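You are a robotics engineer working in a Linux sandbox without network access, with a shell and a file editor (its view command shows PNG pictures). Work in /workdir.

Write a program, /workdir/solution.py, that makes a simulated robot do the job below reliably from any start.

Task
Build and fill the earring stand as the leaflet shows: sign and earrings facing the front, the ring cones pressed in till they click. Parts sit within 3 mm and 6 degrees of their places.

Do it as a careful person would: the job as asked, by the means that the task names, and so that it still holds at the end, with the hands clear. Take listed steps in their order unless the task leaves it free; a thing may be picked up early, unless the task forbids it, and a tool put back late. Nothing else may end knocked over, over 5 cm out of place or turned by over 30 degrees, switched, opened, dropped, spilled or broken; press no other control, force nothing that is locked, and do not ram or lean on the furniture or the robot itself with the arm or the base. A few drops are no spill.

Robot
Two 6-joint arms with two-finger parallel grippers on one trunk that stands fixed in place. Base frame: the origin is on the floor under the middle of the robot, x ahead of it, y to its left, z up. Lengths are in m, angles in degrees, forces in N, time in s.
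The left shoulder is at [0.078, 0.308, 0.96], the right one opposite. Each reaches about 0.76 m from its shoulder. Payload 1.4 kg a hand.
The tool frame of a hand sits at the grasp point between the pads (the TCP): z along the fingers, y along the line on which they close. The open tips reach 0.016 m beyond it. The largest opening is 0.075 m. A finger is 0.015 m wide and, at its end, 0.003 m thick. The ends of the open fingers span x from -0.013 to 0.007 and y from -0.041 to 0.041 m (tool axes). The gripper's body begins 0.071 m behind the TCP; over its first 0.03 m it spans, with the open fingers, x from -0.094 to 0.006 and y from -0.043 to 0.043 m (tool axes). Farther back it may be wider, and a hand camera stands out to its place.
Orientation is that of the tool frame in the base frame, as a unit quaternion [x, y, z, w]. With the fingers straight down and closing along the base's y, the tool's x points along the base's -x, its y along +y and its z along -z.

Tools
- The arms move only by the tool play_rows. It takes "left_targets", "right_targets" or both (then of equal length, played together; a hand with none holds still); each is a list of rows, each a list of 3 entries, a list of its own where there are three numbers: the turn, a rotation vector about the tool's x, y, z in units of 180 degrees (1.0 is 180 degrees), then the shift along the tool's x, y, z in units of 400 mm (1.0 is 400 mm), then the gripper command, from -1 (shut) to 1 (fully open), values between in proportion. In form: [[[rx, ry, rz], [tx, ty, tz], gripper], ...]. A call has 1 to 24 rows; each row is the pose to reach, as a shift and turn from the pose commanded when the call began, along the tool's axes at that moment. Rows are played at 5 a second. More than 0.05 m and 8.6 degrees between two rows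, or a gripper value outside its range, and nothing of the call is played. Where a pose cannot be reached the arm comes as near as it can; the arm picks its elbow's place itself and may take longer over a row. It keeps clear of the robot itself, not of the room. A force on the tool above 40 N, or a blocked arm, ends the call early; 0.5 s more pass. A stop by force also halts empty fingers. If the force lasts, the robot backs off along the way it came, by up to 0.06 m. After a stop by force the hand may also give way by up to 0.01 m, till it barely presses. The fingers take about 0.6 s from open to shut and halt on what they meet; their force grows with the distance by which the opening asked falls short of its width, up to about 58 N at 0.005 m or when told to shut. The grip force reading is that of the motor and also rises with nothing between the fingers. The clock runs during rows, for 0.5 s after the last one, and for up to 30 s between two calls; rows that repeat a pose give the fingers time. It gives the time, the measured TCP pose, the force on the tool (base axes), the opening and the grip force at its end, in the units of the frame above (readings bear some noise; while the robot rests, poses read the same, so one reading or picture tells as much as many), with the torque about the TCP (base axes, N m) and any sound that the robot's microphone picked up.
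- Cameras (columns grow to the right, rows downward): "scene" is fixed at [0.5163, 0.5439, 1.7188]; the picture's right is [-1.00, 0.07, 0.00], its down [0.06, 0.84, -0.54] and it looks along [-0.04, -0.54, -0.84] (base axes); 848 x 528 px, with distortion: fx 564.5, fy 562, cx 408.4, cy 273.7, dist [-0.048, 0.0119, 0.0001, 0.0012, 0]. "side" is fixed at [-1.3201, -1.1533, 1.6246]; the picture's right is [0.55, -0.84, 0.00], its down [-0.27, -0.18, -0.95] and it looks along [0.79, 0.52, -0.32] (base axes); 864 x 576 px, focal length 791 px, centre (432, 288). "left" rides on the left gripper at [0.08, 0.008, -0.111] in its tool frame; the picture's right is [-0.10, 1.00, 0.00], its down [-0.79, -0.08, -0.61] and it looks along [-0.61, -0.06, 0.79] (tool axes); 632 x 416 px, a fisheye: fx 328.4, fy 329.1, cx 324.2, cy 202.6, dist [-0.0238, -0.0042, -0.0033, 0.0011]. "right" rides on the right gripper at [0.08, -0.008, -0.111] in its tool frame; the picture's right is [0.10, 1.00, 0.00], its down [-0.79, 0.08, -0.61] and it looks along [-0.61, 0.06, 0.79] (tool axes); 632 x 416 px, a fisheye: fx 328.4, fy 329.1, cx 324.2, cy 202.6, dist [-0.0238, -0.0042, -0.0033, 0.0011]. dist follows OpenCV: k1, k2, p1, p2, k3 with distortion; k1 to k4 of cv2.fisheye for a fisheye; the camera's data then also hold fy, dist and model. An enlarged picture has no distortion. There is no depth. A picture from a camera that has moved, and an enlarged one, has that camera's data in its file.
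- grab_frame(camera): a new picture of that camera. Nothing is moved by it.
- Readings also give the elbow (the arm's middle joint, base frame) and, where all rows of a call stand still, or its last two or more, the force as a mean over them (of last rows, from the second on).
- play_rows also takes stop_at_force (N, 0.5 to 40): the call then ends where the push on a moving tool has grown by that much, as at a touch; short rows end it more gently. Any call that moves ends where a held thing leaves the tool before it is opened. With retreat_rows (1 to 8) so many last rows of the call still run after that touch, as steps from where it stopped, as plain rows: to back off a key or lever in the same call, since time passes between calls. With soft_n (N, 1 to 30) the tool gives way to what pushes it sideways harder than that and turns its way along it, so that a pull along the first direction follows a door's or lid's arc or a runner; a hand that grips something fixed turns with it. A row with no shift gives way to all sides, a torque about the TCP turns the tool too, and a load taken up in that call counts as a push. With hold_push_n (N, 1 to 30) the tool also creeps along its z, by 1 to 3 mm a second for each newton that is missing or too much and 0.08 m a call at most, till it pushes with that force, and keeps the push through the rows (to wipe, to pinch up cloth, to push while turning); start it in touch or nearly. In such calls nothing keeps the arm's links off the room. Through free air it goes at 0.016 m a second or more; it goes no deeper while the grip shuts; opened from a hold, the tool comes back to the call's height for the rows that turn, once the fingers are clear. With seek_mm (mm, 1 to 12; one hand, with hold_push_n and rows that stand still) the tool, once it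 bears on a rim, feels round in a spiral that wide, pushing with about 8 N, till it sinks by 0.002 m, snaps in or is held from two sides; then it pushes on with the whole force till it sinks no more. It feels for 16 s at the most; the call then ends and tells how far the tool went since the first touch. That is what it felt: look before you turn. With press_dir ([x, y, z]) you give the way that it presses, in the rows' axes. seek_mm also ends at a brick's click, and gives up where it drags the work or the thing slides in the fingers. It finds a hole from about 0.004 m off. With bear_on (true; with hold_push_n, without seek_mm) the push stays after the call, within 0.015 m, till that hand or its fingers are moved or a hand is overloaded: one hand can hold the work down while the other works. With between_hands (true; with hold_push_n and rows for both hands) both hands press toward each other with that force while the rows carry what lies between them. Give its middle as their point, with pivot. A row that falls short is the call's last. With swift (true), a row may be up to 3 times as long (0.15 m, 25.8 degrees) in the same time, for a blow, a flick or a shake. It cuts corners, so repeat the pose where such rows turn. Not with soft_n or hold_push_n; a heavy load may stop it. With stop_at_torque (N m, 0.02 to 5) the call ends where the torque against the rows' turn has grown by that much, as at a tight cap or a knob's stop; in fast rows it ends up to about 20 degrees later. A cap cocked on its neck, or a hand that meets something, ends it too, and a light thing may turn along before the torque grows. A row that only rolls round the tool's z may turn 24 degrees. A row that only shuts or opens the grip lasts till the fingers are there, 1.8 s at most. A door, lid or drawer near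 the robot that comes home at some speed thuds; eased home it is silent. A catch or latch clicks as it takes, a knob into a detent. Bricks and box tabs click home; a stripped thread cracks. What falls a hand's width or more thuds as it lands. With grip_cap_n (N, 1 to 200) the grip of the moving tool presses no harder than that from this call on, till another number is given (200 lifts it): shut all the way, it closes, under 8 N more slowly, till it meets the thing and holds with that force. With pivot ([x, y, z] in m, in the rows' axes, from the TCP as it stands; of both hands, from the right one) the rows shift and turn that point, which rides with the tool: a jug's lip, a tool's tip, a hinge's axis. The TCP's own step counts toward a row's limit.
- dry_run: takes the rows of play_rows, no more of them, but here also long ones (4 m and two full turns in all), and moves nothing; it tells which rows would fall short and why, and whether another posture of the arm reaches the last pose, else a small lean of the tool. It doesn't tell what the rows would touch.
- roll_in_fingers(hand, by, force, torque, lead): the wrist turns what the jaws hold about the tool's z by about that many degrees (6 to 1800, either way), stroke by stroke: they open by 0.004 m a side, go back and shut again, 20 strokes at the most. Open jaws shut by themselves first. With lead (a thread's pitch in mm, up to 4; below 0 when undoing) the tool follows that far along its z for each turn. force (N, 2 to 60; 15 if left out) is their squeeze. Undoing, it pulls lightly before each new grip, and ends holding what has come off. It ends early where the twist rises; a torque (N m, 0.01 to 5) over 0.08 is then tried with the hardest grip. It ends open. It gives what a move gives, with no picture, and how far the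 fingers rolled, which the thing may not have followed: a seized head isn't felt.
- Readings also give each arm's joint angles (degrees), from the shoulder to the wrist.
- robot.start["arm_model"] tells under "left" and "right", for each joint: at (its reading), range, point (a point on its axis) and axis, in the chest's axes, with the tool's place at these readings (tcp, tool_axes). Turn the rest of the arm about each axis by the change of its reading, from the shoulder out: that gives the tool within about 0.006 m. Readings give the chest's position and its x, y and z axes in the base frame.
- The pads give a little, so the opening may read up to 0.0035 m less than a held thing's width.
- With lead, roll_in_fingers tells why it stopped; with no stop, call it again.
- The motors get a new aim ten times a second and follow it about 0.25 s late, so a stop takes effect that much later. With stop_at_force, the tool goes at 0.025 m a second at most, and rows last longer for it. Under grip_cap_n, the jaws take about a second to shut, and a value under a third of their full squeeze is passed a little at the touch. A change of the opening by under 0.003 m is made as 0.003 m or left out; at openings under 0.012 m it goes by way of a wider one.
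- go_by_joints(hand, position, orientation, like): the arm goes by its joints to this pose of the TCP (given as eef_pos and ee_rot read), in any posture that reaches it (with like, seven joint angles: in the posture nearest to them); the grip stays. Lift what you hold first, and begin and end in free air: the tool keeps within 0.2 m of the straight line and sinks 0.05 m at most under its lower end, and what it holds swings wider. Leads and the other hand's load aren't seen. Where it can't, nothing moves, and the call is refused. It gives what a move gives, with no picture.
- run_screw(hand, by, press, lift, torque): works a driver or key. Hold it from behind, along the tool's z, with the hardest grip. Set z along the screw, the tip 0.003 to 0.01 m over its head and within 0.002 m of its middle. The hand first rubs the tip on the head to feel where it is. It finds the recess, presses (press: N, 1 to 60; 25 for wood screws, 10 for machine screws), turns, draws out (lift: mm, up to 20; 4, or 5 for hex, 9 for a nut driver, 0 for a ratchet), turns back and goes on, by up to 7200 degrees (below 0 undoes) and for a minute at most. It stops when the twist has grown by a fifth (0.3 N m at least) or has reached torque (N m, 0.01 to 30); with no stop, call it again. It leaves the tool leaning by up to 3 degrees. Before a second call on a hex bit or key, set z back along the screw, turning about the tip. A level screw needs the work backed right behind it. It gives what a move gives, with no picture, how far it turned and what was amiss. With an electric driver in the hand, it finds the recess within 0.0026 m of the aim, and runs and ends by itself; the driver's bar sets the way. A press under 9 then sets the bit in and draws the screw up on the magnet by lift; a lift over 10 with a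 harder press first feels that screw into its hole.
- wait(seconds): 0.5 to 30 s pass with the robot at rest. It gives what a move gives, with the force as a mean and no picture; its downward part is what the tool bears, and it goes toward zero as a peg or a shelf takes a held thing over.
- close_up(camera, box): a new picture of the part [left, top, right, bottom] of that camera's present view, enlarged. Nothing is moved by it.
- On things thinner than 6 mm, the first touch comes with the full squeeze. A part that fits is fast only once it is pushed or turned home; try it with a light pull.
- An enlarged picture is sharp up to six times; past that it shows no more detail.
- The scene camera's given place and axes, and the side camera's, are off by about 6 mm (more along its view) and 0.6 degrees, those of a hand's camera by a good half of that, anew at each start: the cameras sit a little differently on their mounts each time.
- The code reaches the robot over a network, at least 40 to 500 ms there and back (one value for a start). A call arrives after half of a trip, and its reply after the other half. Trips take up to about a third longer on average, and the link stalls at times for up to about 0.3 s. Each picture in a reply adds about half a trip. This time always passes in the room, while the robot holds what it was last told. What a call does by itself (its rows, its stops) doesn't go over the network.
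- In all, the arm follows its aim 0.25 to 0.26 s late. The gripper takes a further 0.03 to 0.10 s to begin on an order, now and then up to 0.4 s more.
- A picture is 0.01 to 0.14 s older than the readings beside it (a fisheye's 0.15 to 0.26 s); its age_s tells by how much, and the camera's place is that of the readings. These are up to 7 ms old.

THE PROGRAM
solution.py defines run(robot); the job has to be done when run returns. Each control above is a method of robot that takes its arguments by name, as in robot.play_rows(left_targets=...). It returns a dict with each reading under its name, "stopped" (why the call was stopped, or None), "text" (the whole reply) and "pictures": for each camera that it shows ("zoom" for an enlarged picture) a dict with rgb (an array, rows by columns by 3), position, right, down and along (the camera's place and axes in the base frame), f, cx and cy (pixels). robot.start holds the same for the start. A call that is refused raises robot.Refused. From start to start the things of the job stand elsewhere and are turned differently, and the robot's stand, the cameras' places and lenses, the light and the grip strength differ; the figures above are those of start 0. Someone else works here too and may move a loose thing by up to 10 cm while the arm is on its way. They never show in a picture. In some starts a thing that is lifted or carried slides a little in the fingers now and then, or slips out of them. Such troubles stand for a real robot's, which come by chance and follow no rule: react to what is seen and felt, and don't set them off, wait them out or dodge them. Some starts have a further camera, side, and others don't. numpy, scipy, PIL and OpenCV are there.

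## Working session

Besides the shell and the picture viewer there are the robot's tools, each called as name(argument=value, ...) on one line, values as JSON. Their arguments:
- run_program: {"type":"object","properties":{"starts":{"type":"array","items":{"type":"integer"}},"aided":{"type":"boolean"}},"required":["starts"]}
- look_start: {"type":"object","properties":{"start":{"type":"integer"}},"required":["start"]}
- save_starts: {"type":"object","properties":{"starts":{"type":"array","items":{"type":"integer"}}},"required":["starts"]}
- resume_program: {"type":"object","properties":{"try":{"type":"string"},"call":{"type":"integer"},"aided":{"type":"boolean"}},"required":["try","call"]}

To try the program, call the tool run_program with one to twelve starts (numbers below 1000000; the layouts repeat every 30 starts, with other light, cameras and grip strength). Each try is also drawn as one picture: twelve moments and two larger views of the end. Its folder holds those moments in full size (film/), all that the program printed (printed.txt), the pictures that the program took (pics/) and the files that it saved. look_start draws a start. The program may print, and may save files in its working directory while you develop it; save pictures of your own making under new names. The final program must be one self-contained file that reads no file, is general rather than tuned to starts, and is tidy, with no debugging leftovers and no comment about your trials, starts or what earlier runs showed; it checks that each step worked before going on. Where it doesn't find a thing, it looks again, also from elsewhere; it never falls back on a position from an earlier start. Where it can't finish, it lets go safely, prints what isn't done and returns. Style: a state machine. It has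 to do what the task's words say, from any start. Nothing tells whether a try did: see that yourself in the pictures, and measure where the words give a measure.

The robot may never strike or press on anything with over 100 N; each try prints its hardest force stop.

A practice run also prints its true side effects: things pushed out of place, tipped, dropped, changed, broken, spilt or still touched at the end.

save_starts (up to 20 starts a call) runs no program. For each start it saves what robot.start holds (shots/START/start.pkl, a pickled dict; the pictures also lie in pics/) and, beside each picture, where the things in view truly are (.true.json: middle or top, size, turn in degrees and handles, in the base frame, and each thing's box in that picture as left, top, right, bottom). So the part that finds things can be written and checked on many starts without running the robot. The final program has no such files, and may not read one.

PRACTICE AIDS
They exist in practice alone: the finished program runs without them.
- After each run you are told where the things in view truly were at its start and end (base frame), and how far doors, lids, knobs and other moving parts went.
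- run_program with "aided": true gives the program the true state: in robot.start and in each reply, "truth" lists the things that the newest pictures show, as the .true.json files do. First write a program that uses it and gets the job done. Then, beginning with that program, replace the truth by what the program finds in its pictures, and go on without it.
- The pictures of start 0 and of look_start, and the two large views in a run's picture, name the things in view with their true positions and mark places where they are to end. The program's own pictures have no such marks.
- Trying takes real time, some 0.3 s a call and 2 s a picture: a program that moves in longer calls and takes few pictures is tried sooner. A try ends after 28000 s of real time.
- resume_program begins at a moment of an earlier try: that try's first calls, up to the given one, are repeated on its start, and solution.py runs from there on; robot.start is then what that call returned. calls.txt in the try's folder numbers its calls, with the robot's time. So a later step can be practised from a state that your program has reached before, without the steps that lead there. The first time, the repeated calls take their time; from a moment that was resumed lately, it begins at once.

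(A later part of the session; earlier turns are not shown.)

```bash
cd /workdir; cat src/d_arm.py
```

```text
# ---------------------------------------------------------------- arms


class Arm:
    """Moves one hand to true poses, and learns from its camera how far the joints' readings are off."""

    SWING = np.array([1.1, 0, 0, 0, 1.2, 1.2]) * DEG
    STIFFNESS = np.array([80, 80, 80, 10, 10, 10])
    BACKLASH = np.array([0.25, 0.08, 0.08, 0.1, 0.15, 0.15]) * DEG

    def __init__(self, robot, side):
        start = robot.start
        self.robot, self.side = robot, side
        self.chain = Chain(start["arm_model"][side], pose(start["chest position"], np.array(start["chest axes"]).T))
        self.camera = Body(None, np.eye(4))
        self.sights = np.zeros((0, 12))
        self.kernel_inverse = np.zeros((0, 0))
        self.mount = self.built_mount = inv(self.reading_in(start)) @ View(start["pictures"][side]).frame
        self.read(start)
        self.command, self.slack, self.astray = self.angles, np.zeros(6), False
        self.opening = 75.0
        self.load, self.held_width, self.last_seen = None, 0.0, None
        self.heard = ""
        self.grey = None

    @property
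    def tool(self):
        return self.camera.local @ inv(self.mount)

    @property
    def body(self):
        return Body(hand_shape(round(self.width)), inv(self.mount), self.camera)

    def reading_in(self, reply):
        return pose(reply[self.side + "_eef_pos"], Rotation.from_quat(reply[self.side + "_ee_rot"]).as_matrix())

    def read(self, reply):
        seed = np.array(reply[self.side + "_joint angles"])[Chain.JOINTS] * DEG
        self.width = reply[self.side + "_grip_width"] / MM
        self.take_reading(self.reading_in(reply), seed)

    def take_reading(self, reading, seed):
        self.angles = self.chain.solve(reading, seed)
        self.camera.local = self.chain.forward(self.angles + self.offset(self.angles)) @ self.mount

    @staticmethod
    def kernel(a, b):
        """How alike the joints' errors are in two postures."""
        squares = (((a[:, None] - b) / DEG * [1, 1, 0.7, 0.6, 0.6, 0.3]) ** 2).sum(2)
        return (1.8 ** 2 + 0.6 ** 2 * np.exp(-squares / (2 * 25 ** 2)) + 0.15 ** 2 * np.exp(-squares / 32)) * DEG ** 2

    def offset(self, angles):
        return (self.kernel(angles[None], self.sights[:, :6]) @ self.kernel_inverse @ self.sights[:, 6:])[0]

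    def camera_doubt(self):
        here, likeness = self.angles[None], self.kernel(self.angles[None], self.sights[:, :6])
        variance = (self.kernel(here, here) - likeness @ self.kernel_inverse @ likeness.T)[0, 0]
        tool, jacobian = self.chain.jacobian(self.angles)
        motions = carried(np.kron(np.eye(2), tool[:3, :3].T) @ jacobian, self.mount)
        return motions * np.sqrt(variance + self.BACKLASH ** 2)

    def learn(self):
        """Takes the camera's fitted place as a measure of the joints' errors in this posture."""
        sight = np.r_[self.angles, self.chain.solve(self.tool, self.angles) - self.angles]
        distinct = np.abs(self.sights[:, :6] - self.angles).max(1) > 1.5 * DEG
        self.sights = np.vstack([self.sights[distinct][-80:], sight])
        postures = self.sights[:, :6]
        self.kernel_inverse = np.linalg.inv(self.kernel(postures, postures) + (0.1 * DEG) ** 2 * np.eye(len(postures)))

    def pictures(self, focus=None, size=240):
        """The hand camera's picture, and an enlarged part of it around a point."""
        wide = View(self.robot.grab_frame(camera=self.side)["pictures"][self.side])
        self.take_reading(wide.frame @ inv(self.built_mount), self.angles)
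        if focus is None:
            return [wide]
        corner = np.clip(wide.project(apply(inv(self.camera.frame), focus)) - size / 2, 0, wide.size - 1 - size)
        box = [int(value) for value in np.r_[corner, corner + size]]
        return [wide, View(self.robot.close_up(camera=self.side, box=box)["pictures"]["zoom"])]

    def find_mount(self, views):
        """Finds where the camera truly sits, from the open fingers in its pictures."""
        camera, fingers = Body(None, self.built_mount), Body(finger_outlines(self.width), np.eye(4))
        doubts = {camera: spread((3, 3, 3.5), (0.3, 0.3, 0.3))}
        fit = Fit([Sight(views, camera, no_screen)], [fingers], doubts, starts=800)
        if fit.agreement()[0] > 0.4:
            self.camera.local = self.tool @ camera.local
            self.mount = camera.local

    def posture(self, tool):
        """The joint readings at which the tool would truly be at this pose, and their margin in degrees."""
        angles = self.chain.posture(tool)
        if gap(self.chain.forward(angles), tool)[0] > MM:
            return angles, -90.0
        angles = angles - self.offset(angles)
        return angles, self.chain.margin(angles) / DEG

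    def drive(self, tool):
        """The joint command for a true pose near the present one."""
        angles = self.chain.solve(tool, self.angles)
        if gap(self.chain.forward(angles), tool)[0] > 10 * MM:
            raise Trouble(f"a pose is out of the {self.side} arm's reach")
        return angles - self.offset(angles) + self.slack

    def play(self, commands, opening=None, strict=True, **options):
        """Plays joint commands, one to a row."""
        self.opening = self.opening if opening is None else float(np.clip(opening, 0, 75))
        low, high = self.chain.limits + np.array([[1.0], [-1.0]]) * DEG
        path = [self.command]
        for command in np.clip(commands, low, high):
            steps = gap(self.chain.forward(path[-1]), self.chain.forward(command)) / (45 * MM, 7.5 * DEG)
            path += list(np.linspace(path[-1], command, int(steps.max()) + 2)[1:])
        for first in range(1, len(path), 24):
            from_start = inv(self.chain.forward(self.command))
            moves = [from_start @ self.chain.forward(command) for command in path[first:first + 24]]
            rows = [[(rotvec(m) / math.pi).tolist(), (m[:3, 3] / 0.4).tolist(), self.opening / 37.5 - 1] for m in moves]
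            reply = self.robot.play_rows(**{self.side + "_targets": rows}, **options)
            self.read(reply)
            self.heard += str(reply.get("heard", ""))
            self.command = path[first + len(rows) - 1]
            if reply["stopped"] or "out of reach" in reply["text"]:
                self.command, self.astray = self.angles, True
                if "now the measured one" not in reply["text"]:
                    self.anchor()
                if not strict:
                    return
                raise Trouble(f"the {self.side} arm fell short: {reply['stopped'] or 'out of reach'}")

    def anchor(self):
        """A call that ends early leaves the robot's command in doubt; this gives it anew."""
        if self.astray:
            tool, joints = self.chain.forward(self.command), np.zeros(7)
            joints[Chain.JOINTS] = self.command / DEG
            with suppress(self.robot.Refused):
                self.read(self.robot.go_by_joints(hand=self.side, position=tool[:3, 3].tolist(), like=joints.tolist(),
                                                  orientation=Rotation.from_matrix(tool[:3, :3]).as_quat().tolist()))
                self.astray = False

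    def set_grip(self, opening, force=200):
        self.play([self.command] * 4, opening, grip_cap_n=force)

    def slide(self, tool, step=4.0):
        """A straight move, in steps of so many millimetres."""
        start = self.tool
        distance, angle = gap(start, tool)
        count = int(max(distance / MM, 2 * angle / DEG) / step) + 2
        self.play([self.drive(blend(start, tool, share)) for share in np.linspace(0, 1, count)[1:]])

    def land(self, tool, height=12.0):
        """Comes down onto a pose; each joint arrives from the same side every time, so that it repeats well."""
        above = self.drive(raised(tool, height))
        swing = [above + share * self.SWING for share in (0, 0, 1, 1, 1, 0.7, 0.45, 0.25, 0.1, 0)]
        self.play(swing + [self.drive(raised(tool, z)) for z in np.r_[np.linspace(height, 0, 9)[1:], 0]])

    def correct(self, aimed, gain=1.0, limit=3.0):
        """Allows for how far the tool has ended from the aimed pose."""
        error = np.linalg.solve(self.chain.jacobian(self.angles)[1], difference(self.tool, aimed))
        self.slack = np.clip(self.slack - gain * error, -limit * DEG, limit * DEG)

    def yielding(self, angles, point, force):
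        """How far the soft joints give way when the hand pushes at a point with a force."""
        tool, jacobian = self.chain.jacobian(angles)
        return jacobian.T @ np.r_[force, np.cross(point - tool[:3, 3], force)] / self.STIFFNESS

    def push(self, frame, point, force, rows, strict=True):
        """Leads the load toward a pose, in which it would push with a point of it and a force (N)."""
        tool = frame @ self.grip_pose()
        command = self.drive(tool) + self.yielding(self.chain.solve(tool, self.angles), apply(frame, point), force)
        self.play(list(np.linspace(self.command, command, rows + 1)[1:]) + [command], strict=strict)

    def relax(self):
        """Stops pressing on whatever the hand or its load touches."""
        self.play(np.linspace(self.command, self.angles, 4)[1:])

    def hold(self, part, grip):
        """Takes a part on: the fingers have centred it, but along them it sits where the hand happened to be."""
        off = inv(part.frame @ grip) @ self.tool
        grip = grip @ pose(off[:3, 3] * [1, 0, 1], rot(rotvec(off) * EY))
        self.load = part
        part.parent, part.local = self.camera, inv(grip @ self.mount)
        self.held_width, self.last_seen = self.width, part.local

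    def grip_pose(self):
        """The tool's pose in the frame of the part that it holds."""
        return inv(self.mount @ self.load.local)
```

```bash
cd /workdir; cat src/e_bench.py
```

```text
# ---------------------------------------------------------------- the parts and the bench


Grip = namedtuple("Grip", "cost frame width room up")
Sweep = namedtuple("Sweep", "way offset beyond tilt drop")


@dataclass(eq=False)
class Kind:
    """A sort of part: how it is gripped, and how it is worked into its seat (mm, N, degrees)."""

    name: str
    shape: Shape
    grips: list
    hover: float                # the height from which the fingers come down on it
    spare_grips: list = ()      # grips that serve only to hold it out to the other hand
    tint: tuple = None          # its colour against the tray's grey felt
    rests: tuple = ()           # turns in which it can lie on level ground
    yaws: tuple = (0,)          # turns that leave it looking the same
    squeeze: float = 200
    depth: float = 0            # how far it sinks into its seat
    toe: tuple = (0, 0, 0)      # the point that feels for the seat
    ends: tuple = ((0, 0, 0),)  # points that must be down when it is home
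    slack: float = 2.0          # by how much they may be up when it is let go
    ledge: float = 8.0          # how far beside its seat the toe is safe from falling off
    down: float = 2.5
    sideways: float = 3.0
    sweeps: tuple = ()
    snap: float = 0             # the hardest push for a part that has to click
    pivot: float = 0.3          # how far it tends to turn in the fingers when it is pressed in

    def opening(self, width):
        """How far the fingers open to let go."""
        return width + 2 * self.grips[0].room

    @property
    def tactics(self):
        """The sweeps, and their mirror image for another try."""
        return [self.sweeps, tuple(sweep._replace(way=sweep.way * (1, -1, 1)) for sweep in self.sweeps)]

    def staged(self, shift, sweeps):
        """A pose in the seat's frame: the toe is shifted, and the part has the tilts of some sweeps."""
        toe = np.array(self.toe) * MM
        turn = sum((np.cross(EZ, sweep.way) * sweep.tilt * DEG for sweep in sweeps), np.zeros(3))
        return pose(toe + shift * MM, rot(turn)) @ pose(-toe)

    def heights(self, frame):
        """How high the ends are when the part has a pose in its seat's frame."""
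        return apply(frame, np.array(self.ends) * MM)[:, 2] / MM - np.array(self.ends)[:, 2]

    def offset(self, sweeps):
        """Where the toe touches down beside the seat."""
        return self.depth * EZ - sum(sweep.way * sweep.offset for sweep in sweeps)


def grips(width, room, options, rest=np.eye(3)):
    """Grips from above on a part that is turned as it rests, with so much room beside each open finger.

    Each option is a cost, a place, a yaw and a lean."""
    return [Grip(cost, pose(rotation=rest.T) @ at(*place, hand_turn(yaw, lean)), width, room, rest[2])
            for cost, place, yaw, lean in options]


def rail_grips(room, places, heights, cost=0):
    return grips(16, room, [(cost + abs(lean - 20) / 10 + abs(y) / 15 + (z - 21) * 1.2, (0, y, z), yaw, lean)
                            for yaw, y, z, lean in product((-90, 90), places, heights, (5, 20, 30, 40))])


BASE_KIND = Kind(
    "base", BASE,
    grips(23.7, 1.7, [(abs(lean - 25) / 10, (-10, side * 113.15, 8), 0, lean)
                      for side in (-1, 1) for lean in (25, 35, 45)]),
    hover=16, rests=(turned(0),))
CHEEK_KIND = Kind(
    "cheek", CHEEK,
    grips(6, 9, [(abs(lean - 42) / 6 + abs(x - 64) / 10, (x, 0, 36), 0, lean)
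                 for x in (56, 64, 72) for lean in (42, 50, 58)]),
    spare_grips=grips(6, 9, [(abs(lean) / 20, (127, 0, 138), 180, lean) for lean in (-20, 0, 20, 40)]),
    hover=40, depth=TAB_DEPTH, toe=(104, 0, -TAB_DEPTH), ends=((24, 0, 0), (104, 0, 0)), slack=6.5,
    sweeps=(Sweep(EY, 3, 0, 6, 6), Sweep(EX, 3.5, 0, 4, 6)))
RAIL_KIND = Kind(
    "rail", RAIL,
    rail_grips(6, (0, -20, 20, -40, 40), (21, 25, 28.5)) + rail_grips(2, (0, -40, 40), (28,), cost=20),
    spare_grips=rail_grips(6, (-80, 80, -100, 100), (21, 25)) + grips(
        22, 6, [(abs(lean - 10) / 10 + abs(abs(y) - 70) / 15, (11, y, 12), yaw, lean)
                for y, yaw, lean in product((-55, -70, -82, 55, 70, 82), (-90, 90), (10, 25))], turned(90, EY)),
    hover=32, tint=(0.23, -0.19, -0.08), rests=(turned(0), turned(90, EY), turned(180, EY)), yaws=(0, 180),
    depth=STEP_NOTCH + RAIL_NOTCH, ends=((0, -CHEEK_Y, 0), (0, CHEEK_Y, 0)), slack=2.8, down=3.5,
    sweeps=(Sweep(-EX, 3, 0, 4, 6), Sweep(EY, 4, 9, 0, 5)))
SIGN_KIND = Kind(
    "sign", SIGN,
    grips(5, 8, [(abs(lean - 40) / 10 + 3 * (lean > 60) + abs(y - 45) / 15, (0, y, 36), -90, lean)
                 for y in (30, 45, 60, 75) for lean in (30, 40, 50, 56, 64)]),
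    spare_grips=grips(5, 8, [(abs(lean - 40) / 10, (0, y, 33), 90, lean) for y in (-50, -70) for lean in (25, 40, 55)]),
    hover=36, depth=FORK_DEPTH + SIGN_NOTCH, ends=((0, -CHEEK_Y, 0), (0, CHEEK_Y, 0)), slack=5, down=3,
    sideways=2.3, sweeps=(Sweep(-EX, 3, 0, 7, 18), Sweep(EY, 4, 28, 0, 9)))
CARD_KIND = Kind(
    "card", CARD,
    grips(44, 4.5, [(abs(lean - 42) / 10 + (z - 35) / 4, (-4, 0, z), 0, lean)
                    for z in (35, 41, 47) for lean in (42, 50, 58)]),
    hover=40, squeeze=15, depth=CARD_DEPTH, slack=5.5, ledge=4.3, down=1.5, sideways=1.5,
    sweeps=(Sweep(EX, 3.5, 0, 8, 6),), pivot=2)
CONE_KIND = Kind(
    "ring cone", CONE,
    grips(26, 5, [(abs(lean - 35) / 10 + abs(yaw) / 60, turned(yaw) @ (1 - lean / 5, 0, 20), yaw, lean)
                  for yaw in range(-75, 76, 15) for lean in (25, 32, 39, 46)]),
    hover=40, yaws=(0, 30, -30, 60, -60), depth=PEG, toe=(0, 0, -PEG), slack=4, down=3, sideways=2.5,
    sweeps=(Sweep(EY, 4, 0, 17, 4),), snap=22)

RESTING = spread((1.0, 1.0, 0.3), (0.4, 0.4, 0.5))
ASKEW = spread((1.5, 1.5, 1.5), (0.7, 2.0, 0.7))
OFFERED = spread((4, 4, 4), (1.2, 1.2, 1.2))
SEATED = spread((0.3, 0.3, 0.3), (0.8, 0.5, 0.2))
IN_HAND = spread((1.0, 0.3, 1.0), (0.5, 0.7, 0.5))
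SLID = spread((5, 0.3, 5), (0.4, 4, 0.4))


class Part(Body):
    def __init__(self, kind, local, parent):
        super().__init__(kind.shape, local, parent)
        self.kind, self.name, self.colour = kind, kind.name, None
        self.berths = [(parent, local)]  # where it has been or was to go

    def rest_on(self, parent, frame):
        self.parent, self.local = parent, inv(parent.frame) @ frame


class Bench:
    """What is known of the things on the table, and the looks and moves that depend on it."""

    WAYS = (0, 0), (40, 0), (80, 0), (120, 0), (160, 0), (60, 90), (200, 0), (130, 90), (250, 0), (220, 90)

    def __init__(self, kit, arms):
        self.arms = arms
        tray = self.tray = Body(TRAY, kit)
        self.furniture = [Body(TABLE, np.eye(4), tray), Body(TRUNK, np.eye(4))]
        self.base = Part(BASE_KIND, at(z=BASE_HEIGHT), tray)
        self.cheeks = [Part(CHEEK_KIND, at(-59, y, HOLDER_HEIGHT), tray) for y in (190, 245)]
        self.cones = [Part(CONE_KIND, at(x, 300, HOLDER_HEIGHT), tray) for x in (-22, 48)]
        self.sign = Part(SIGN_KIND, at(-2, 355, 3.5, turned(90)), tray)
        self.cards = [Part(CARD_KIND, at(x, y, 3), tray) for x in STRIPS_X for y in STRIPS_Y]
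        self.rails = [Part(RAIL_KIND, np.eye(4), tray) for _ in range(3)]
        self.kit = [self.base, self.sign] + self.cheeks + self.cones + self.cards + self.rails
        self.lost = list(self.rails)
        for rail in self.rails:
            rail.berths.clear()

    @classmethod
    def seen_in(cls, view, arms):
        """The bench as a picture of the whole table shows it; None if it does not show the kit."""
        sight = Sight([view], Body(None, view.frame), no_screen)
        finder = Finder(sight, at(z=TABLE_HEIGHT + TRAY_HEIGHT), ((250, 750), (-600, 600)))
        for _, kit in finder.best(top_edges(TRAY, np.eye(4)), np.arange(-8, 8.1, 0.5), 2):
            bench, sight.camera.local = cls(kit, arms), view.frame
            doubts = {sight.camera: spread((6, 6, 10), (0.6, 0.6, 0.6)), bench.tray: spread((15, 15, 3), (0, 0, 1.5))}
            share, count = Fit([sight], bench.bodies, doubts, starts=400).agreement()
            if share > 0.45 and count > 150:
                return bench
        return None

    @property
    def parts(self):
        return [part for part in self.kit if part not in self.lost]

    @property
    def bodies(self):
        return [self.tray] + self.parts

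    def lose(self, part):
        """Strikes a part, and all that it carries, off the list of known things."""
        missing = [other for other in self.parts if part in other.lineage()]
        for other in missing:
            if self.tray in other.lineage():
                other.berths.append((other.parent, other.local))
        part.rest_on(self.tray, part.frame)
        self.lost += sorted(missing, key=lambda other: len(other.lineage()))

    def other_hands(self, arm):
        """The other hand as an obstacle while it holds something; an empty one makes way."""
        return [other.body for other in self.arms if other is not arm and other.load]

    def clearance(self, points, without=None, limit=25.0, arm=None):
        """How near (mm) the points come to anything on the table, or to anything in an arm's way."""
        bodies = self.bodies + self.furniture + (self.other_hands(arm) if arm else [])
        return min(body.shape.distance(apply(inv(body.frame), points), limit * MM)
                   for body in bodies if body is not without) / MM

    @staticmethod
    def hand_points(opening, load=None, grip=None):
        points = [PALM_POINTS, finger_points(round(opening))]
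        return np.concatenate(points + ([] if load is None else [apply(inv(grip), load.shape.points)]))

    def room_for(self, arm, part, tool, opening, force=0.0, up=EZ):
        """By how many mm or degrees the open hand is clear of things and of its joints' ends, at a pose and over it."""
        angles, margin = arm.posture(tool)
        room = min(margin, arm.posture(shifted(tool, max(part.kind.hover, part.kind.depth + 20) * MM * up))[1]) - 3
        points = self.hand_points(opening)
        if room > 0:
            pressing = arm.chain.forward(angles + arm.yielding(angles, tool[:3, 3], -force * EZ))
            room = min(room, TRUNK.distance(apply(pressing, points), 25 * MM) / MM - 3)
        for height in (0, 15, 30, 45):
            if room > 0:
                free = self.clearance(apply(shifted(tool, height * MM * up), points), part, arm=arm)
                room = min(room, free + 2 * (height == 0))
        return room

    def can_set(self, arm, place, force):
        """Whether a hand can press its load, as it holds it, into a place and let it go there."""
        part, grip = arm.load, arm.grip_pose()
        usual = any(gap(grip, other.frame)[0] < 32 * MM for other in part.kind.grips)
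        return (usual and abs(grip[2, 1]) < 0.3 and grip[2, 2] < -0.3
                and self.room_for(arm, part, place @ grip, part.kind.opening(arm.width + 1), force) > 0)

    def room_to_enter(self, arm, part, place, grip, width, sweeps):
        """By how many mm or degrees the hand is clear when it sets a part down tilted beside a seat."""
        tool = place @ part.kind.staged(part.kind.offset(sweeps), sweeps) @ grip
        return min(self.clearance(apply(tool, self.hand_points(width)), part) + 2, arm.posture(raised(tool, 12))[1])

    def choose_grip(self, arms, part, places, choices):
        """The arm, grip and place (out of some, each with a cost) that serve best for moving a part; None if none."""
        def stretch(arm, frame):
            return max(0.0, (1 if arm.side == "right" else -1) * frame[1, 3] - 0.05) * 20

        options = [(grip.cost + cost + abs(yaw) % 180 / 90 + stretch(arm, part.frame) + stretch(arm, place),
                    arm, yaw, grip, place) for yaw in part.kind.yaws for grip in choices
                   if part.frame[2, :3] @ turned(yaw) @ grip.up > 0.6 for cost, place in places for arm in arms]
        best, rooms = (math.inf, None), {}

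        def room(arm, tool, opening, force, up):
            key = arm, tool.round(6).tobytes(), opening
            if key not in rooms:
                rooms[key] = self.room_for(arm, part, tool, opening, force, up)
            return rooms[key]

        for cost, arm, yaw, grip, place in sorted(options, key=lambda option: option[0]):
            if cost >= best[0]:
                break
            start = part.frame @ at(rotation=turned(yaw))
            least = room(arm, start @ grip.frame, grip.width + 2 * grip.room, 0, start[:3, :3] @ grip.up)
            if least > 1:
                least = min(least, room(arm, place @ grip.frame, part.kind.opening(grip.width), part.kind.snap, EZ))
            if least > 1:
                entry = max(self.room_to_enter(arm, part, place, grip.frame, grip.width, sweeps)
                            for sweeps in part.kind.tactics)
                least = min(least, entry, part.shape.distance(apply(grip.frame, PALM_POINTS), 25 * MM) / MM)
            if least > 1:
                best = min(best, (cost + max(0, 20 / least - 3), (arm, yaw, grip, place)), key=lambda pair: pair[0])
        if best[1] is None:
            return None
        arm, yaw, grip, place = best[1]
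        part.local = part.local @ at(rotation=turned(yaw))
        return arm, grip, place

    def meeting_places(self, part):
        """Poses in the air, each with a cost, in which one hand can hold a part out to the other."""
        middle = pose(-np.mean(part.shape.bounds, 0))
        tilts = [(0, EY)] + list(product((-40, -20, 20, 40), (EX, EY)))
        return [(abs(tilt[0]) / 45 + abs(y) / 100 + abs(x - 380) / 50,
                 at(x, y, 950, turned(yaw) @ turned(*tilt)) @ middle)
                for x, y, yaw, tilt in product((340, 380, 420), (-70, 0, 70), range(0, 360, 45), tilts)]

    def choose_meeting(self, giver, taker, places, choices):
        """The giver's pose in which the taker can grip the load for one of some places; None if there is none."""
        part, grip, camera = giver.load, giver.grip_pose(), giver.camera.local
        tools = [(cost, place @ grip, giver.posture(place @ grip)[1]) for cost, place in self.meeting_places(part)]
        tools = [(cost + 60 / margin, tool) for cost, tool, margin in tools if margin > 8]
        try:
            for _, tool in sorted(tools, key=lambda pair: pair[0])[:25]:
                giver.camera.local = tool @ giver.mount
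                points = apply(tool, self.hand_points(giver.width, part, grip))
                if self.clearance(points, part) > 24 and self.choose_grip([taker], part, places, choices):
                    return tool
        finally:
            giver.camera.local = camera
        return None

    def ground(self, points):
        """The height, in the tray's frame, of the level surface under all of the points; None if there is none."""
        x, y, _ = (apply(inv(self.tray.frame), points) / MM).T
        if x.min() > -204 and x.max() < 119 and np.abs(y).max() < 397:
< truncated lines 283-305 >
... + self.cones + self.cards if other.kind is part.kind]
        places = [self.tray.frame @ other.berths[0][1] for other in kin]
        taken = [other.frame for other in kin if other is not part]
        return [place for place in places if all(gap(place, frame)[0] > 15 * MM for frame in taken)]

    def spots_for(self, arm):
        """Poses in which a hand's load, turned as it is, just touches the tray with room around it; the best first."""
        part, grip = arm.load, arm.grip_pose()
        rest = laid_down(part.shape, part.frame[:3, :3])
        points, places = self.hand_points(arm.width + 15, part, grip), []
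        for x, y, yaw in product(range(-180, 60, 20), range(-380, 381, 20), (0, 45, -45, 90, -90)):
            place = self.tray.frame @ at(x, y, 0, turned(yaw)) @ rest
            if self.ground(apply(place, part.shape.points[::5])) == 0 and arm.posture(place @ grip)[1] > 5:
                room = self.clearance(apply(raised(place @ grip, 12), points), part, 14)
                if room > 10:
                    places.append((abs(yaw) / 45 + gap(place, part.frame)[0] / 0.1 - room, place))
        return [place for _, place in sorted(places, key=lambda pair: pair[0])]

    def route(self, arm, start, goal, top, back):
        """Joint readings along a way that rises to a height, draws back, crosses over and comes down."""
        ends = []
        for tool in (start, goal):
            rise = max(0.0, top - tool[2, 3]) / MM
            frames = [raised(tool, height) for height in np.linspace(0, rise, int(rise / 30) + 2)]
            ends.append(frames + [shifted(frames[-1], -back * MM * EX)])
        low, high = arm.chain.limits + np.array([[2.0], [-2.0]]) * DEG
        corners = np.clip([arm.angles] + [arm.posture(tool)[0] for tool in ends[0][1:] + ends[1][::-1]], low, high)
        frames = [arm.chain.forward(angles) for angles in corners]
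        lengths = np.cumsum([0] + [(gap(a, b) / (MM, DEG / 5)).max() + 1e-6 for a, b in zip(frames, frames[1:])])
        marks = lengths[-1] * (1 - np.cos(np.linspace(0, math.pi, int(lengths[-1] / 22) + 4))) / 2
        return np.column_stack([np.interp(marks, lengths, joint) for joint in corners.T])

    def travel(self, arm, goal, opening=None):
        """Takes the hand and its load to a pose by the lowest way that is clear."""
        start = arm.tool
        points = self.hand_points(max(arm.opening, opening or 0), arm.load, arm.load and arm.grip_pose())
        at_ends = [self.clearance(apply(tool, points), arm.load, arm=arm) for tool in (start, goal)]
        lowest, best = min(start[2, 3], goal[2, 3]), (-math.inf, None)
        for lift, back in self.WAYS:
            path, spare = self.route(arm, start, goal, lowest + lift * MM, back), 0.0
            for angles in np.concatenate([path, (path[1:] + path[:-1]) / 2]):
                tool = arm.chain.forward(angles + arm.offset(angles))
                wanted = min(22, *(room - 2 + gap(tool, end)[0] / MM / 8 for room, end in zip(at_ends, (start, goal))))
                spare = min(spare, self.clearance(apply(tool, points), arm.load, arm=arm) - wanted)
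                if spare < best[0]:
                    break
            best = max(best, (spare, path), key=lambda pair: pair[0])
            if spare >= 0:
                break
        arm.play(best[1][1:] + arm.slack, opening)
        arm.anchor()

    def fit_sight(self, arm, sight, doubts):
        """The best fit of a sight, with the doubts widened as far as need be, and its weakest agreement."""
        camera_doubt, best = arm.camera_doubt(), None
        for scale in (1, 3, 8):
            widened = {arm.camera: camera_doubt * min(scale, 1.5), **{body: scale * doubts[body] for body in doubts}}
            fit = Fit([sight], self.bodies, widened, self.other_hands(arm), starts=1500 * min(scale, 4))
            weakest = min((share for share, count in map(fit.agreement, [None, *doubts]) if count > 12), default=0.0)
            if best is None or weakest > best[0] + 0.06:
                best = weakest, fit, fit.state
            fit.undo()
            if best[0] > (0.72 if scale == 1 and doubts else 0.5):
                break
        return best

    def look(self, arm, focus, doubts=None):
        """Fits the hand camera's place, and the given bodies' within their doubts, to new pictures."""
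        for enough in (0.6, 0.0):
            sight = Sight(arm.pictures(focus), arm.camera, hand_screen(inv(arm.mount), arm.width), arm.grey)
            weakest, fit, state = self.fit_sight(arm, sight, doubts or {})
            if weakest >= enough:
                break
        if fit.agreement()[0] < 0.3:
            raise Trouble("the hand camera's picture does not match the bench")
        fit.place(state)
        arm.learn()
        return fit

    def colour_credit(self, sights, part, frame):
        """From 0 to 1: how well the pictures have a part's colour where it would be in a pose."""
        if part.kind.tint is None:
            return 1.0
        core = apply(frame, (part.shape.points[::3] + np.mean(part.shape.bounds, 0)) / 2)
        colours = np.concatenate([colours_at(sight, core, self.resting(part)) - sight.grey for sight in sights])
        return min(1.0, likeness(colours, part.kind.tint).mean() / 0.6) ** 3 if len(colours) else 1.0

    def confirm(self, fit, part):
        """Gives a part up for lost if the pictures do not show it where they should; the base is left to a review."""
        share, count = fit.agreement(part)
        if share < 0.3 and count > 30:
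            if part is not self.base:
                self.lose(part)
            raise Trouble(f"the {part.name} is not where it was")

    def resting(self, without=None):
        """The bodies that are not in a hand."""
        return [body for body in self.bodies if self.tray in body.lineage() and without not in body.lineage()]

    def refit(self, sights, part, doubt):
        """Fits one part, with all that it carries, to pictures whose cameras are known."""
        carried_along = [body for body in self.bodies if part in body.lineage()]
        return Fit(sights, carried_along, {part: doubt}, self.resting(part), starts=400)

    def try_pose(self, sights, part, frame, doubt, starts=1500):
        """Fits a stand-in for a part, with all that it carries, around a pose. Gives the fit and the pose found."""
        probe = Body(part.shape, frame)
        riders = [Body(other.shape, inv(part.frame) @ other.frame, probe)
                  for other in self.kit if part in other.lineage()[1:]]
        return Fit(sights, [probe] + riders, {probe: doubt}, self.resting(part), starts=starts), probe.frame

    def apart(self, kind, frame):
        """From 0 to 1: how well a pose keeps off the parts of a kind, whose edges it might borrow in a picture."""
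        middles = apply(frame, np.mean(kind.shape.boxes, 1))
        distances = [part.shape.distance(apply(inv(part.frame), middles), 25 * MM)
                     for part in self.parts if part.kind is kind]
        return max(0.0, min(distances, default=25 * MM)) / (25 * MM)

    def guesses(self, sight, part, region, count):
        """Where a picture has such a part's outline in a region of the tray's frame: level frames and poses on them."""
        finder = Finder(sight, self.tray.frame, region, self.resting(part), part.kind.tint)
        for rest in (laid_down(part.shape, rotation) for rotation in part.kind.rests):
            edges, half_turn = top_edges(part.shape, rest), 180 in part.kind.yaws
            for score, place in finder.best(edges, range(0, 180 if half_turn else 360, 2), count):
                if score > 0.12 * length_of(edges):
                    yield place, rest
                    if half_turn and abs(rest[2, 2]) < 0.5:
                        yield place @ at(rotation=turned(180)), rest

    def search(self, sights, part, regions, count):
        """Poses in which the pictures show such a part, each with its evidence, the best one first."""
        found = []
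        for sight, region in zip(sights, regions):
            for (level, rest), askew in product(self.guesses(sight, part, region, count), (0, 1)):
                ray = apply(inv(level), sight.camera.frame[:3, 3])
                doubt = spread((2 + askew, 2, 1), (1 + 3 * askew, 1 + 8 * askew, 1))
                doubt = np.column_stack([doubt, np.r_[ray / ray[2] * 8 * MM, 0, 0, 0]])
                fit, frame = self.try_pose(sights, part, level @ rest, carried(doubt, rest), 400 + 800 * askew)
                if fit.convincing and -3 < self.clearance(apply(frame, part.shape.points), part) < 6:
                    found.append((fit.evidence * (1 - 0.1 * askew) * self.colour_credit(sights, part, frame), frame))
        return sorted(found, key=lambda pair: -pair[0])

    def search_nearby(self, sight, part):
        """Makes sure that a loose part is where it is thought to be, and not a little aside or on another side."""
        middle = apply(part.local, np.mean(part.shape.bounds, 0)) / MM
        found = self.search([sight], part, [[(value - 120, value + 120) for value in middle[:2]]], 1)
        own = self.refit([sight], part, RESTING).evidence * self.colour_credit([sight], part, part.frame)
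        evidence, frame = found[0] if found else (0.0, part.frame)
        self.note("nearby %.0f" % own, evidence, part, None)
        shift = math.dist(*(apply(place, np.mean(part.shape.bounds, 0)) for place in (frame, part.frame))) / MM
        otherwise = evidence > 1.1 * own + 4 and (shift > 4 or frame[:3, 2] @ part.frame[:3, 2] < 0.9)
        if otherwise:
            part.rest_on(self.tray, frame)
        if max(own, evidence) < 8 or (otherwise and shift > 15):
            self.lose(part)
            raise Trouble(f"the {part.name} is not where it was")
        if otherwise:
            raise Moved(f"the {part.name} lies otherwise than it did")

    def search_hand(self, sight, arm):
        """Finds the load again after it has slid or turned between the fingers, from where it was last seen clearly."""
        part, grip, before = arm.load, arm.grip_pose(), arm.load.local
        down, trials = -arm.tool[2, :3] * (1, 0, 1), []
        for angle, fall in product(range(-54, 55, 9), (0, 12, 24)):
            part.local = inv(arm.mount) @ at(*fall * down, turned(angle, EY)) @ arm.mount @ arm.last_seen
            fit = Fit([sight], [part], {part: carried(SLID, inv(arm.grip_pose()))}, starts=400)
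            if part.shape.distance(apply(arm.grip_pose(), finger_points(0)), 4 * MM) < 4 * MM:
                trials.append((fit.evidence, part.local))
        part.local = before
        evidence, local = max(trials, key=lambda pair: pair[0], default=(0, before))
        own = Fit([sight], [part], {part: carried(IN_HAND / 4, inv(grip))}, starts=100)
        self.note("hand", evidence, Body(part.shape, inv(before) @ local), own)
        if evidence > own.evidence + 0.1 * own.agreement()[1] + 3:
            part.local = local

    def review(self, sights, enough):
        """Checks every part against pictures from above, and looks for those that are not in their places."""
        for part in self.resting()[1:]:
            if part not in self.lost:
                before, fit = part.local, self.refit(sights, part, 2 * RESTING)
                share, count = fit.agreement()
                self.note("review", share, part, fit)
                if count < 30 or share < 0.4 or gap(before, part.local)[0] < 2.5 * MM:
                    fit.undo()
                if count >= 30 and share < 0.4:
                    self.lose(part)
        middles = [apply(inv(self.tray.frame), sight.camera.frame[:3, 3])[1] / MM for sight in sights]
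        regions = [((-250, 200), (max(y - 260, -600), min(y + 260, 600))) for y in middles]
        lying = {}
        for part in list(self.lost):
            if part.kind not in lying:
                count = 1 + sum(other.kind is part.kind for other in self.lost)
                lying[part.kind] = self.search(sights, part, regions, count) if part.kind.rests else []
            found = [(evidence, self.tray, frame) for evidence, frame in lying[part.kind]]
            found += self.in_berths(sights, part)
            found = [(evidence * self.apart(part.kind, frame), parent, frame) for evidence, parent, frame in found]
            evidence, parent, frame = max(found, key=lambda option: option[0], default=(0, None, None))
            self.note("found?", evidence, part, None)
            if evidence > enough:
                part.rest_on(parent, frame)
                self.lost.remove(part)
                self.note("found", evidence, part, None)

    def in_berths(self, sights, part):
        """Evidence, support and pose for each earlier place of a part in which the pictures show it, maybe askew."""
        found = []
        for (parent, local), scale in product(part.berths[:1] + part.berths[1:][-3:], (1, 6)):
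            if parent not in self.lost:
                doubt = scale * spread((0.7, 0.7, 0.5), (1.5, 1.5, 0.5))
                fit, frame = self.try_pose(sights, part, parent.frame @ local, doubt)
                self.note("berth " + part.name, scale, Body(part.shape, frame), fit)
                if fit.convincing:
                    credit = self.colour_credit(sights, part, frame) * (1.3 if scale == 1 else 1.0)
                    found.append((fit.evidence * credit, parent, frame))
        return found

    def check_side(self, sight, part):
        """Makes sure that a rail that was taken up from its side is held out with its slots on top."""
        before, middle = part.local, pose(np.mean(part.shape.bounds, 0))
        evidence = []
        for local in (before @ middle @ at(rotation=turned(180, EY)) @ inv(middle), before):
            part.local = local
            evidence.append((Fit([sight], [part], {part: RESTING}, starts=400).evidence, local))
        part.local = max(evidence, key=lambda pair: pair[0])[1]
        self.note("side", evidence[0][0] - evidence[1][0], part, None)
        if part.local is not before:
            raise Moved(f"the {part.name} is held the other way up")

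    def grey_in(self, sight):
        """The colour that the tray's felt has in a picture."""
        felt = np.array([(x, y, 0) for x in range(-195, -95, 10) for y in range(-390, 391, 10)]) * MM
        return np.median(colours_at(sight, apply(self.tray.frame, felt), self.bodies), 0)

    def read_colours(self, sight):
        """Tells the colour of each card whose face a picture shows."""
        face = np.array([(-1.2, y, z) for y in range(-18, 19, 3) for z in range(16, 55, 3)]) * MM
        for card in self.cards:
            if card.colour is None and card not in self.lost:
                colours = colours_at(sight, apply(card.frame, face), self.bodies) - sight.grey
                if len(colours) > 25 and np.ptp(np.median(colours, 0)) > 0.12:
                    card.colour = ("red", "green", "blue")[np.median(colours, 0).argmax()]
```

```bash
cd /workdir; sed -n 278,308p src/e_bench.py; sed -n 1,300p src/f_job.py
```

```text
    def ground(self, points):
        """The height, in the tray's frame, of the level surface under all of the points; None if there is none."""
        x, y, _ = (apply(inv(self.tray.frame), points) / MM).T
        if x.min() > -204 and x.max() < 119 and np.abs(y).max() < 397:
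            return 0.0
        if x.min() > -225 and x.max() < 150 and np.abs(y).min() > 410 and np.abs(y).max() < 510:
            return -TRAY_HEIGHT
        return None

    def free_places(self, part, keep_off):
        """Places where a part can stand clear of all else and of a body, the handiest ones first."""
        places = []
        for x, y, yaw in np.ndindex(10, 41, 4):
            place = self.tray.frame @ at(-190 + 15 * x, -500 + 25 * y, 0, turned(45 * yaw))
            points = apply(place, part.shape.points[::5])
            ground = self.ground(points)
            if ground is None or keep_off.shape.distance(apply(inv(keep_off.frame), points), 20 * MM) < 20 * MM:
                continue
            room = self.clearance(points * [1, 1, 0] + apply(self.tray.frame, 29 * MM * EZ) * EZ, part, 30)
            if room > 17:
                reach = math.hypot(place[0, 3] - 0.36, (abs(place[1, 3]) - 0.25) / 2)
                places.append((min(yaw, 4 - yaw) + 60 / room + 15 * reach, raised(place, ground)))
        return sorted(places, key=lambda pair: pair[0])[:60]

    def free_stock(self, part):
        """The empty slots or holes in the stock that take a part just as its seat does."""
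        kin = [other for other in self.cheeks + self.cones + self.cards if other.kind is part.kind]
        places = [self.tray.frame @ other.berths[0][1] for other in kin]
        taken = [other.frame for other in kin if other is not part]
        return [place for place in places if all(gap(place, frame)[0] > 15 * MM for frame in taken)]


# ---------------------------------------------------------------- handling


class Hands:
    """The skills that the job is made of."""

    def __init__(self, arms, bench):
        self.arms, self.bench = arms, bench

    def go_home(self, arm):
        home = at(230, 470 if arm.side == "left" else -470, 1020, hand_turn(0, 10))
        if gap(arm.tool, home)[0] > 60 * MM:
            self.bench.travel(arm, home)

    def make_way_for(self, arm):
        for other in self.arms:
            if other is not arm:
                self.go_home(other)

    def overlook(self, arm, ahead, aside, height, lean):
        """Looks at the tray from a place above it (mm from its middle), and returns what the camera saw."""
        self.make_way_for(arm)
        x, y, z = self.bench.tray.frame[:3, 3] / MM + (ahead, aside * (1 if arm.side == "left" else -1), height)
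        tools = [at(np.clip(x, 255 + max(2 * lean, 0), 450), y, z + higher, hand_turn(0, lean + more))
                 for higher in (0, 40, 80) for more in range(0, 25, 3)]
        points = self.bench.hand_points(75, arm.load, arm.load and arm.grip_pose())
        for tool in tools:
            if arm.posture(tool)[1] > 2 and self.bench.clearance(apply(tool, points), arm.load) > 15:
                break
        self.bench.travel(arm, tool, None if arm.load else 75)
        if not len(arm.sights):
            arm.find_mount(arm.pictures() + [View(arm.robot.start["pictures"][arm.side])])
        sight = self.bench.look(arm, None).sights[0]
        arm.grey = self.bench.grey_in(sight)
        sight = sight._replace(camera=Body(None, arm.camera.frame), grey=arm.grey)
        self.bench.read_colours(sight)
        return sight

    def approach(self, arm, target, look, point, tolerance, opening=None):
        """Brings the hand to a pose that is measured anew with each look, till a point is near enough to its place."""
        if not self.bench.other_hands(arm):
            self.make_way_for(arm)
        height = next((h for h in (45, 30, 20) if arm.posture(raised(target(), h))[1] > 2.5), 12)
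        self.bench.travel(arm, raised(target(), height), opening)
        look()
        for _ in range(6):
            aimed = target()
            arm.land(aimed)
            look()
            arm.correct(aimed, 0.9)
            error = difference(arm.tool @ inv(target()) @ pose(point()), pose(point()))
            self.note("hover", error)
            if np.abs(error[:2]).max() < tolerance * MM and np.abs(error[3:]).max() < 0.7 * tolerance * DEG:
                return
            if error[2] > 10 * MM:
                break
        if np.abs(error[:3]).max() > 6 * MM:
            raise Trouble(f"the {arm.side} hand does not get to its place")

    def seize(self, arm, part, grip):
        """Looks at a part from just above it, and closes the fingers on it."""
        kind, planned, shares = part.kind, part.frame, []
        handed = self.bench.tray not in part.lineage()

        def point():
            return (part.frame @ grip.frame)[:3, 3]

        def hover():
            return part.frame @ at(*grip.up * kind.hover) @ grip.frame

        def look_at_handed():
            fit = self.bench.look(arm, point(), {part.parent: OFFERED / (1 + len(shares))})
            shares.append(fit.agreement(part)[0])
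            if kind is RAIL_KIND and len(shares) == 1:
                self.bench.check_side(fit.sights[0], part)
            if shares[-1] < 0.3:
                raise Trouble(f"the {part.name} is not seen in the other hand")

        def look():
            fit = self.bench.look(arm, point(), {part: RESTING if part.frame[2, 2] > math.cos(3 * DEG) else ASKEW})
            shares.append(fit.agreement(part)[0])
            if part.parent is self.bench.tray and kind.rests and (len(shares) == 1 or shares[-1] < shares[-2] - 0.12):
                self.bench.search_nearby(fit.sights[0], part)
            self.bench.confirm(fit, part)
            if (gap(part.frame, planned) > (8 * MM, 6 * DEG)).any():
                raise Moved(f"the {part.name} has moved")

        self.approach(arm, hover, look_at_handed if handed else look, point, min(2.0, grip.room / 2),
                      grip.width + 2 * grip.room)
        if not handed:
            part.berths.append((part.parent, part.local))
        arm.slide(part.frame @ grip.frame)
        arm.set_grip(0, kind.squeeze)
        self.note("grip %.1f" % arm.width, difference(arm.tool, part.frame @ grip.frame))
        if abs(arm.width - grip.width + 1) > 3.5:
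            raise Trouble(f"the fingers did not close on the {part.name}")
        arm.hold(part, grip.frame)

    def look_at_load(self, arm, focus, scale, doubts=None, pivot=0.0):
        """Measures how the load sits in the hand, and where the bodies are that it has to meet."""
        part, before = arm.load, arm.grip_pose()
        if arm.width < arm.held_width / 2:
            raise Trouble(f"the {part.name} has slipped out")
        doubt = np.hstack([scale * IN_HAND, spread(turn=(0, pivot, 0))])
        fit = self.bench.look(arm, focus, {part: carried(doubt, inv(before)), **(doubts or {})})
        if fit.agreement(part)[0] < 0.62:
            self.bench.search_hand(fit.sights[0], arm)
        else:
            arm.last_seen = part.local
        if doubts:
            self.bench.confirm(fit, self.bench.base)
        if (gap(arm.grip_pose(), before) > (8 * MM, 8 * DEG)).any():
            raise Moved(f"the {part.name} has slid in the fingers")

    def lift(self, arm):
        """Draws a part up. The arm is led as if it bore some newtons, or it would pull askew and jam the part."""
        part, start, point = arm.load, arm.load.frame, arm.grip_pose()[:3, 3]
        for force in (2.3, 5, 1):
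            arm.push(start, point, force * EZ, 2)
            arm.push(raised(start, part.kind.depth + 2), point, force * EZ, 5)
            self.note("lifted", difference(part.frame, start))
            if part.frame[2, 3] - start[2, 3] > 0.7 * part.kind.depth * MM:
                arm.push(raised(start, part.kind.depth + 14), point, force * EZ, 3)
                return self.look_at_load(arm, part.frame[:3, 3], 1.0)
            arm.push(start, point, -1 * EZ, 5)
        self.release(arm, part.berths[-1][0])
        raise Trouble(f"the {part.name} is stuck")

    def release(self, arm, support):
        part, opening = arm.load, arm.load.kind.opening(arm.width + 1)
        arm.relax()
        part.rest_on(support, part.frame)
        arm.load = None
        arm.set_grip(opening)
        arm.slide(raised(arm.tool, part.kind.hover), 6)

    def pass_over(self, giver, taker, grip):
        """The taker grips the part that the giver holds out, and the giver draws back from it."""
        part = giver.load
        self.seize(taker, part, grip)
        giver.load = None
        giver.set_grip(part.kind.opening(giver.width + 1))
        giver.slide(giver.tool @ at(z=-45), 6)
        self.go_home(giver)
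        self.look_at_load(taker, part.frame[:3, 3], 1.0)

    def set_down(self, arm, place):
        part = arm.load
        self.approach(arm, lambda: raised(place, 8) @ arm.grip_pose(), lambda: self.look_at_load(arm, None, 0.4),
                      lambda: place[:3, 3], 4.0)
        arm.push(raised(place, -3), np.zeros(3), np.zeros(3), 6)
        arm.push(pose(part.frame[:3, 3], place[:3, :3]), np.zeros(3), -2 * EZ, 3)
        self.release(arm, self.bench.tray)
        part.rest_on(self.bench.tray, pose(np.r_[part.frame[:2, 3], place[2, 3]], place[:3, :3]))

    def lay_aside(self, arm):
        """Lowers the load, as it is held, onto a free spot and lets it go there."""
        part, grip = arm.load, arm.grip_pose()
        places = self.bench.spots_for(arm)
        if not places:
            raise Trouble(f"there is no room to put the {part.name} down")
        self.bench.travel(arm, raised(places[0], 30) @ grip)
        arm.slide(places[0] @ grip)
        self.release(arm, self.bench.tray)

    def draw(self, arm, place):
        """Draws the held base over the tray. It trails the grip at its side, and the soft arm falls short."""
        base, start, slack = arm.load, arm.load.frame, arm.slack
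        side = np.sign(arm.grip_pose()[1, 3])
        beyond = place @ at(-4, -4 * side, 0, turned(-1.8 * side))
        count = int(gap(start, place)[0] / (12 * MM)) + 1
        for share in np.minimum(np.arange(1, count + 3) / count, 1):
            aimed = blend(start, beyond, share) @ arm.grip_pose()
            arm.play(np.linspace(arm.command, arm.drive(aimed), 5)[1:])
            arm.correct(aimed, 0.6, 12)
        arm.slack = slack
        self.release(arm, self.bench.tray)
        base.rest_on(self.bench.tray, pose(np.r_[base.frame[:2, 3], place[2, 3]], rot(rotvec(base.frame) * EZ)))
        self.bench.look(arm, None, {base: spread((4, 4, 0), (0, 0, 2))})

    def insert(self, arm, seat, doubts, sweeps):
        """Sets the held part down tilted beside its seat, slides it till it catches, rights it and presses it home.

        Tells whether it went in."""
        part, kind = arm.load, arm.load.kind
        toe = np.array(kind.toe) * MM

        def stage(shift, tilted):
            return seat() @ kind.staged(shift, tilted)

        def toe_offset():
            return (apply(inv(seat()) @ part.frame, toe) - toe) / MM

        def past(sweep):
            return toe_offset() @ sweep.way > sweep.beyond + kind.ledge and toe_offset()[2] > kind.depth - 3

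        def missed(sweep):
            """The toe may only seem to have run past the seat, where the part has turned in the fingers."""
            if past(sweep):
                look(2 * kind.pivot)
                self.trace.append("L" + str(toe_offset().round(1)))
            return past(sweep)

        def highest():
            return kind.heights(inv(seat()) @ part.frame).max()

        def push(shift, tilted, sideways, rows):
            arm.push(stage(shift, tilted), toe, seat()[:3, :3] @ (sideways - kind.down * EZ), rows)
            self.trace.append(str(((apply(inv(seat()) @ part.frame, toe) - toe) / MM).round(1)))

        def slide(sweep, later):
            aside = -sum(other.way * other.offset for other in later)
            count = max(3, round((sweep.offset + sweep.beyond) / 3))
            caught = max(min(kind.slack - 2, 3), min(highest(), sweep.drop + 5) - 0.5 * sweep.drop)
            for step in range(1, count + 1):
                along = step / count * (sweep.offset + sweep.beyond) - sweep.offset
                force = sweep.way * kind.sideways * min(step / 3, 1)
                push(aside + along * sweep.way + toe_offset()[2] * EZ, [sweep, *later], force, 4)
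                if missed(sweep):
                    return False
                if sweep.beyond and highest() < caught:
                    break
            lower = max(sum(other.drop for other in later), toe_offset()[2] - sweep.drop)
            push(aside + 0.6 * along * sweep.way + lower * EZ, later, sweep.way * kind.sideways / 2, 7)
            return not missed(sweep)

        def look(pivot=0.0):
            self.look_at_load(arm, apply(seat(), toe), 0.4, doubts, pivot)

        def press():
            push(np.zeros(3), [], np.zeros(3), 5)
            arm.push(seat(), np.mean(kind.ends, 0) * MM, -1.5 * kind.down * EZ, 4)
            arm.push(part.frame, toe, -0.5 * EZ, 3)
            look(kind.pivot)
            self.note(" ".join(self.trace) + "\n      pressed", difference(inv(seat()) @ part.frame, np.eye(4)))
            self.trace.clear()
            return highest()

        start = kind.offset(sweeps)
        self.approach(arm, lambda: stage(start + 5 * EZ, sweeps) @ arm.grip_pose(), look, lambda: apply(seat(), toe),
                      tolerance=1.3)
        arm.push(stage(start - 2 * EZ, sweeps), toe, np.zeros(3), 7)
        self.trace = []
        push(start, sweeps, np.zeros(3), 3)
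        if not all(slide(sweep, sweeps[index + 1:]) for index, sweep in enumerate(sweeps)):
            self.note(" ".join(self.trace) + "\n      pressed MISSED", np.r_[toe_offset() * MM, 0, 0, 0])
            return False
        last, left = sweeps[-1], press()
        for sign in (-1, 1, -1):
            if kind.slack < left < kind.depth - max(2, sweeps[0].drop - 3):
                slide(last._replace(way=sign * last.way, offset=0), [])
                left = press()
        return left <= kind.slack and np.abs(toe_offset()[:2]).max() < kind.ledge + 2

    def seat_load(self, arm, seat, doubts):
        """Inserts the held part; if it does not go in, lifts it and tries again."""
        part, kind = arm.load, arm.load.kind
        rooms = [self.bench.room_to_enter(arm, part, seat(), arm.grip_pose(), arm.width, way) for way in kind.tactics]
        tactics = [way for way, room in zip(kind.tactics, rooms) if room >= min(5, max(rooms))]
        for sweeps in (tactics * 3)[:3]:
            if self.insert(arm, seat, doubts, sweeps):
                return
            self.note("FAILED", np.zeros(6))
            arm.push(raised(seat(), kind.depth + 8), arm.grip_pose()[:3, 3], 3 * EZ, 7)
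        raise Trouble(f"the {part.name} does not go in")

    def click_in(self, arm, seat):
        """Presses harder and harder till the held part is heard to snap in."""
        for force in (8, 11, 14, 18, 22, 27, 31):
            if "snap" not in arm.heard:
                arm.push(seat, np.zeros(3), -force * EZ, 4, strict=False)
                self.note("press %d %s" % (force, arm.heard), difference(arm.load.frame, seat))
        arm.push(seat, np.zeros(3), -1 * EZ, 4, strict=False)
        return "snap" in arm.heard


# ---------------------------------------------------------------- the job

CARD_ROWS = {"top": ("red", "green", "blue"), "middle": ("blue", "red", "green"), "bottom": ("green", "blue", "red")}
WORKING_DISTANCE = 0.42
VIEWPOINTS = [[(-210, aside, 230, -9) for aside in (110, 350)], [(-130, aside, 240, 5) for aside in (30, 230, 430)]]


@dataclass(eq=False)
class Seat:
    """A place on the stand, in the frame of the base or of the part in another seat, with the part that is in it."""

    name: str
    kind: Kind
    local: np.ndarray
    support: object = None
    colour: str = None
    part: Part = None

    def takes(self, part):
        return part.kind is self.kind and part.colour == self.colour
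```

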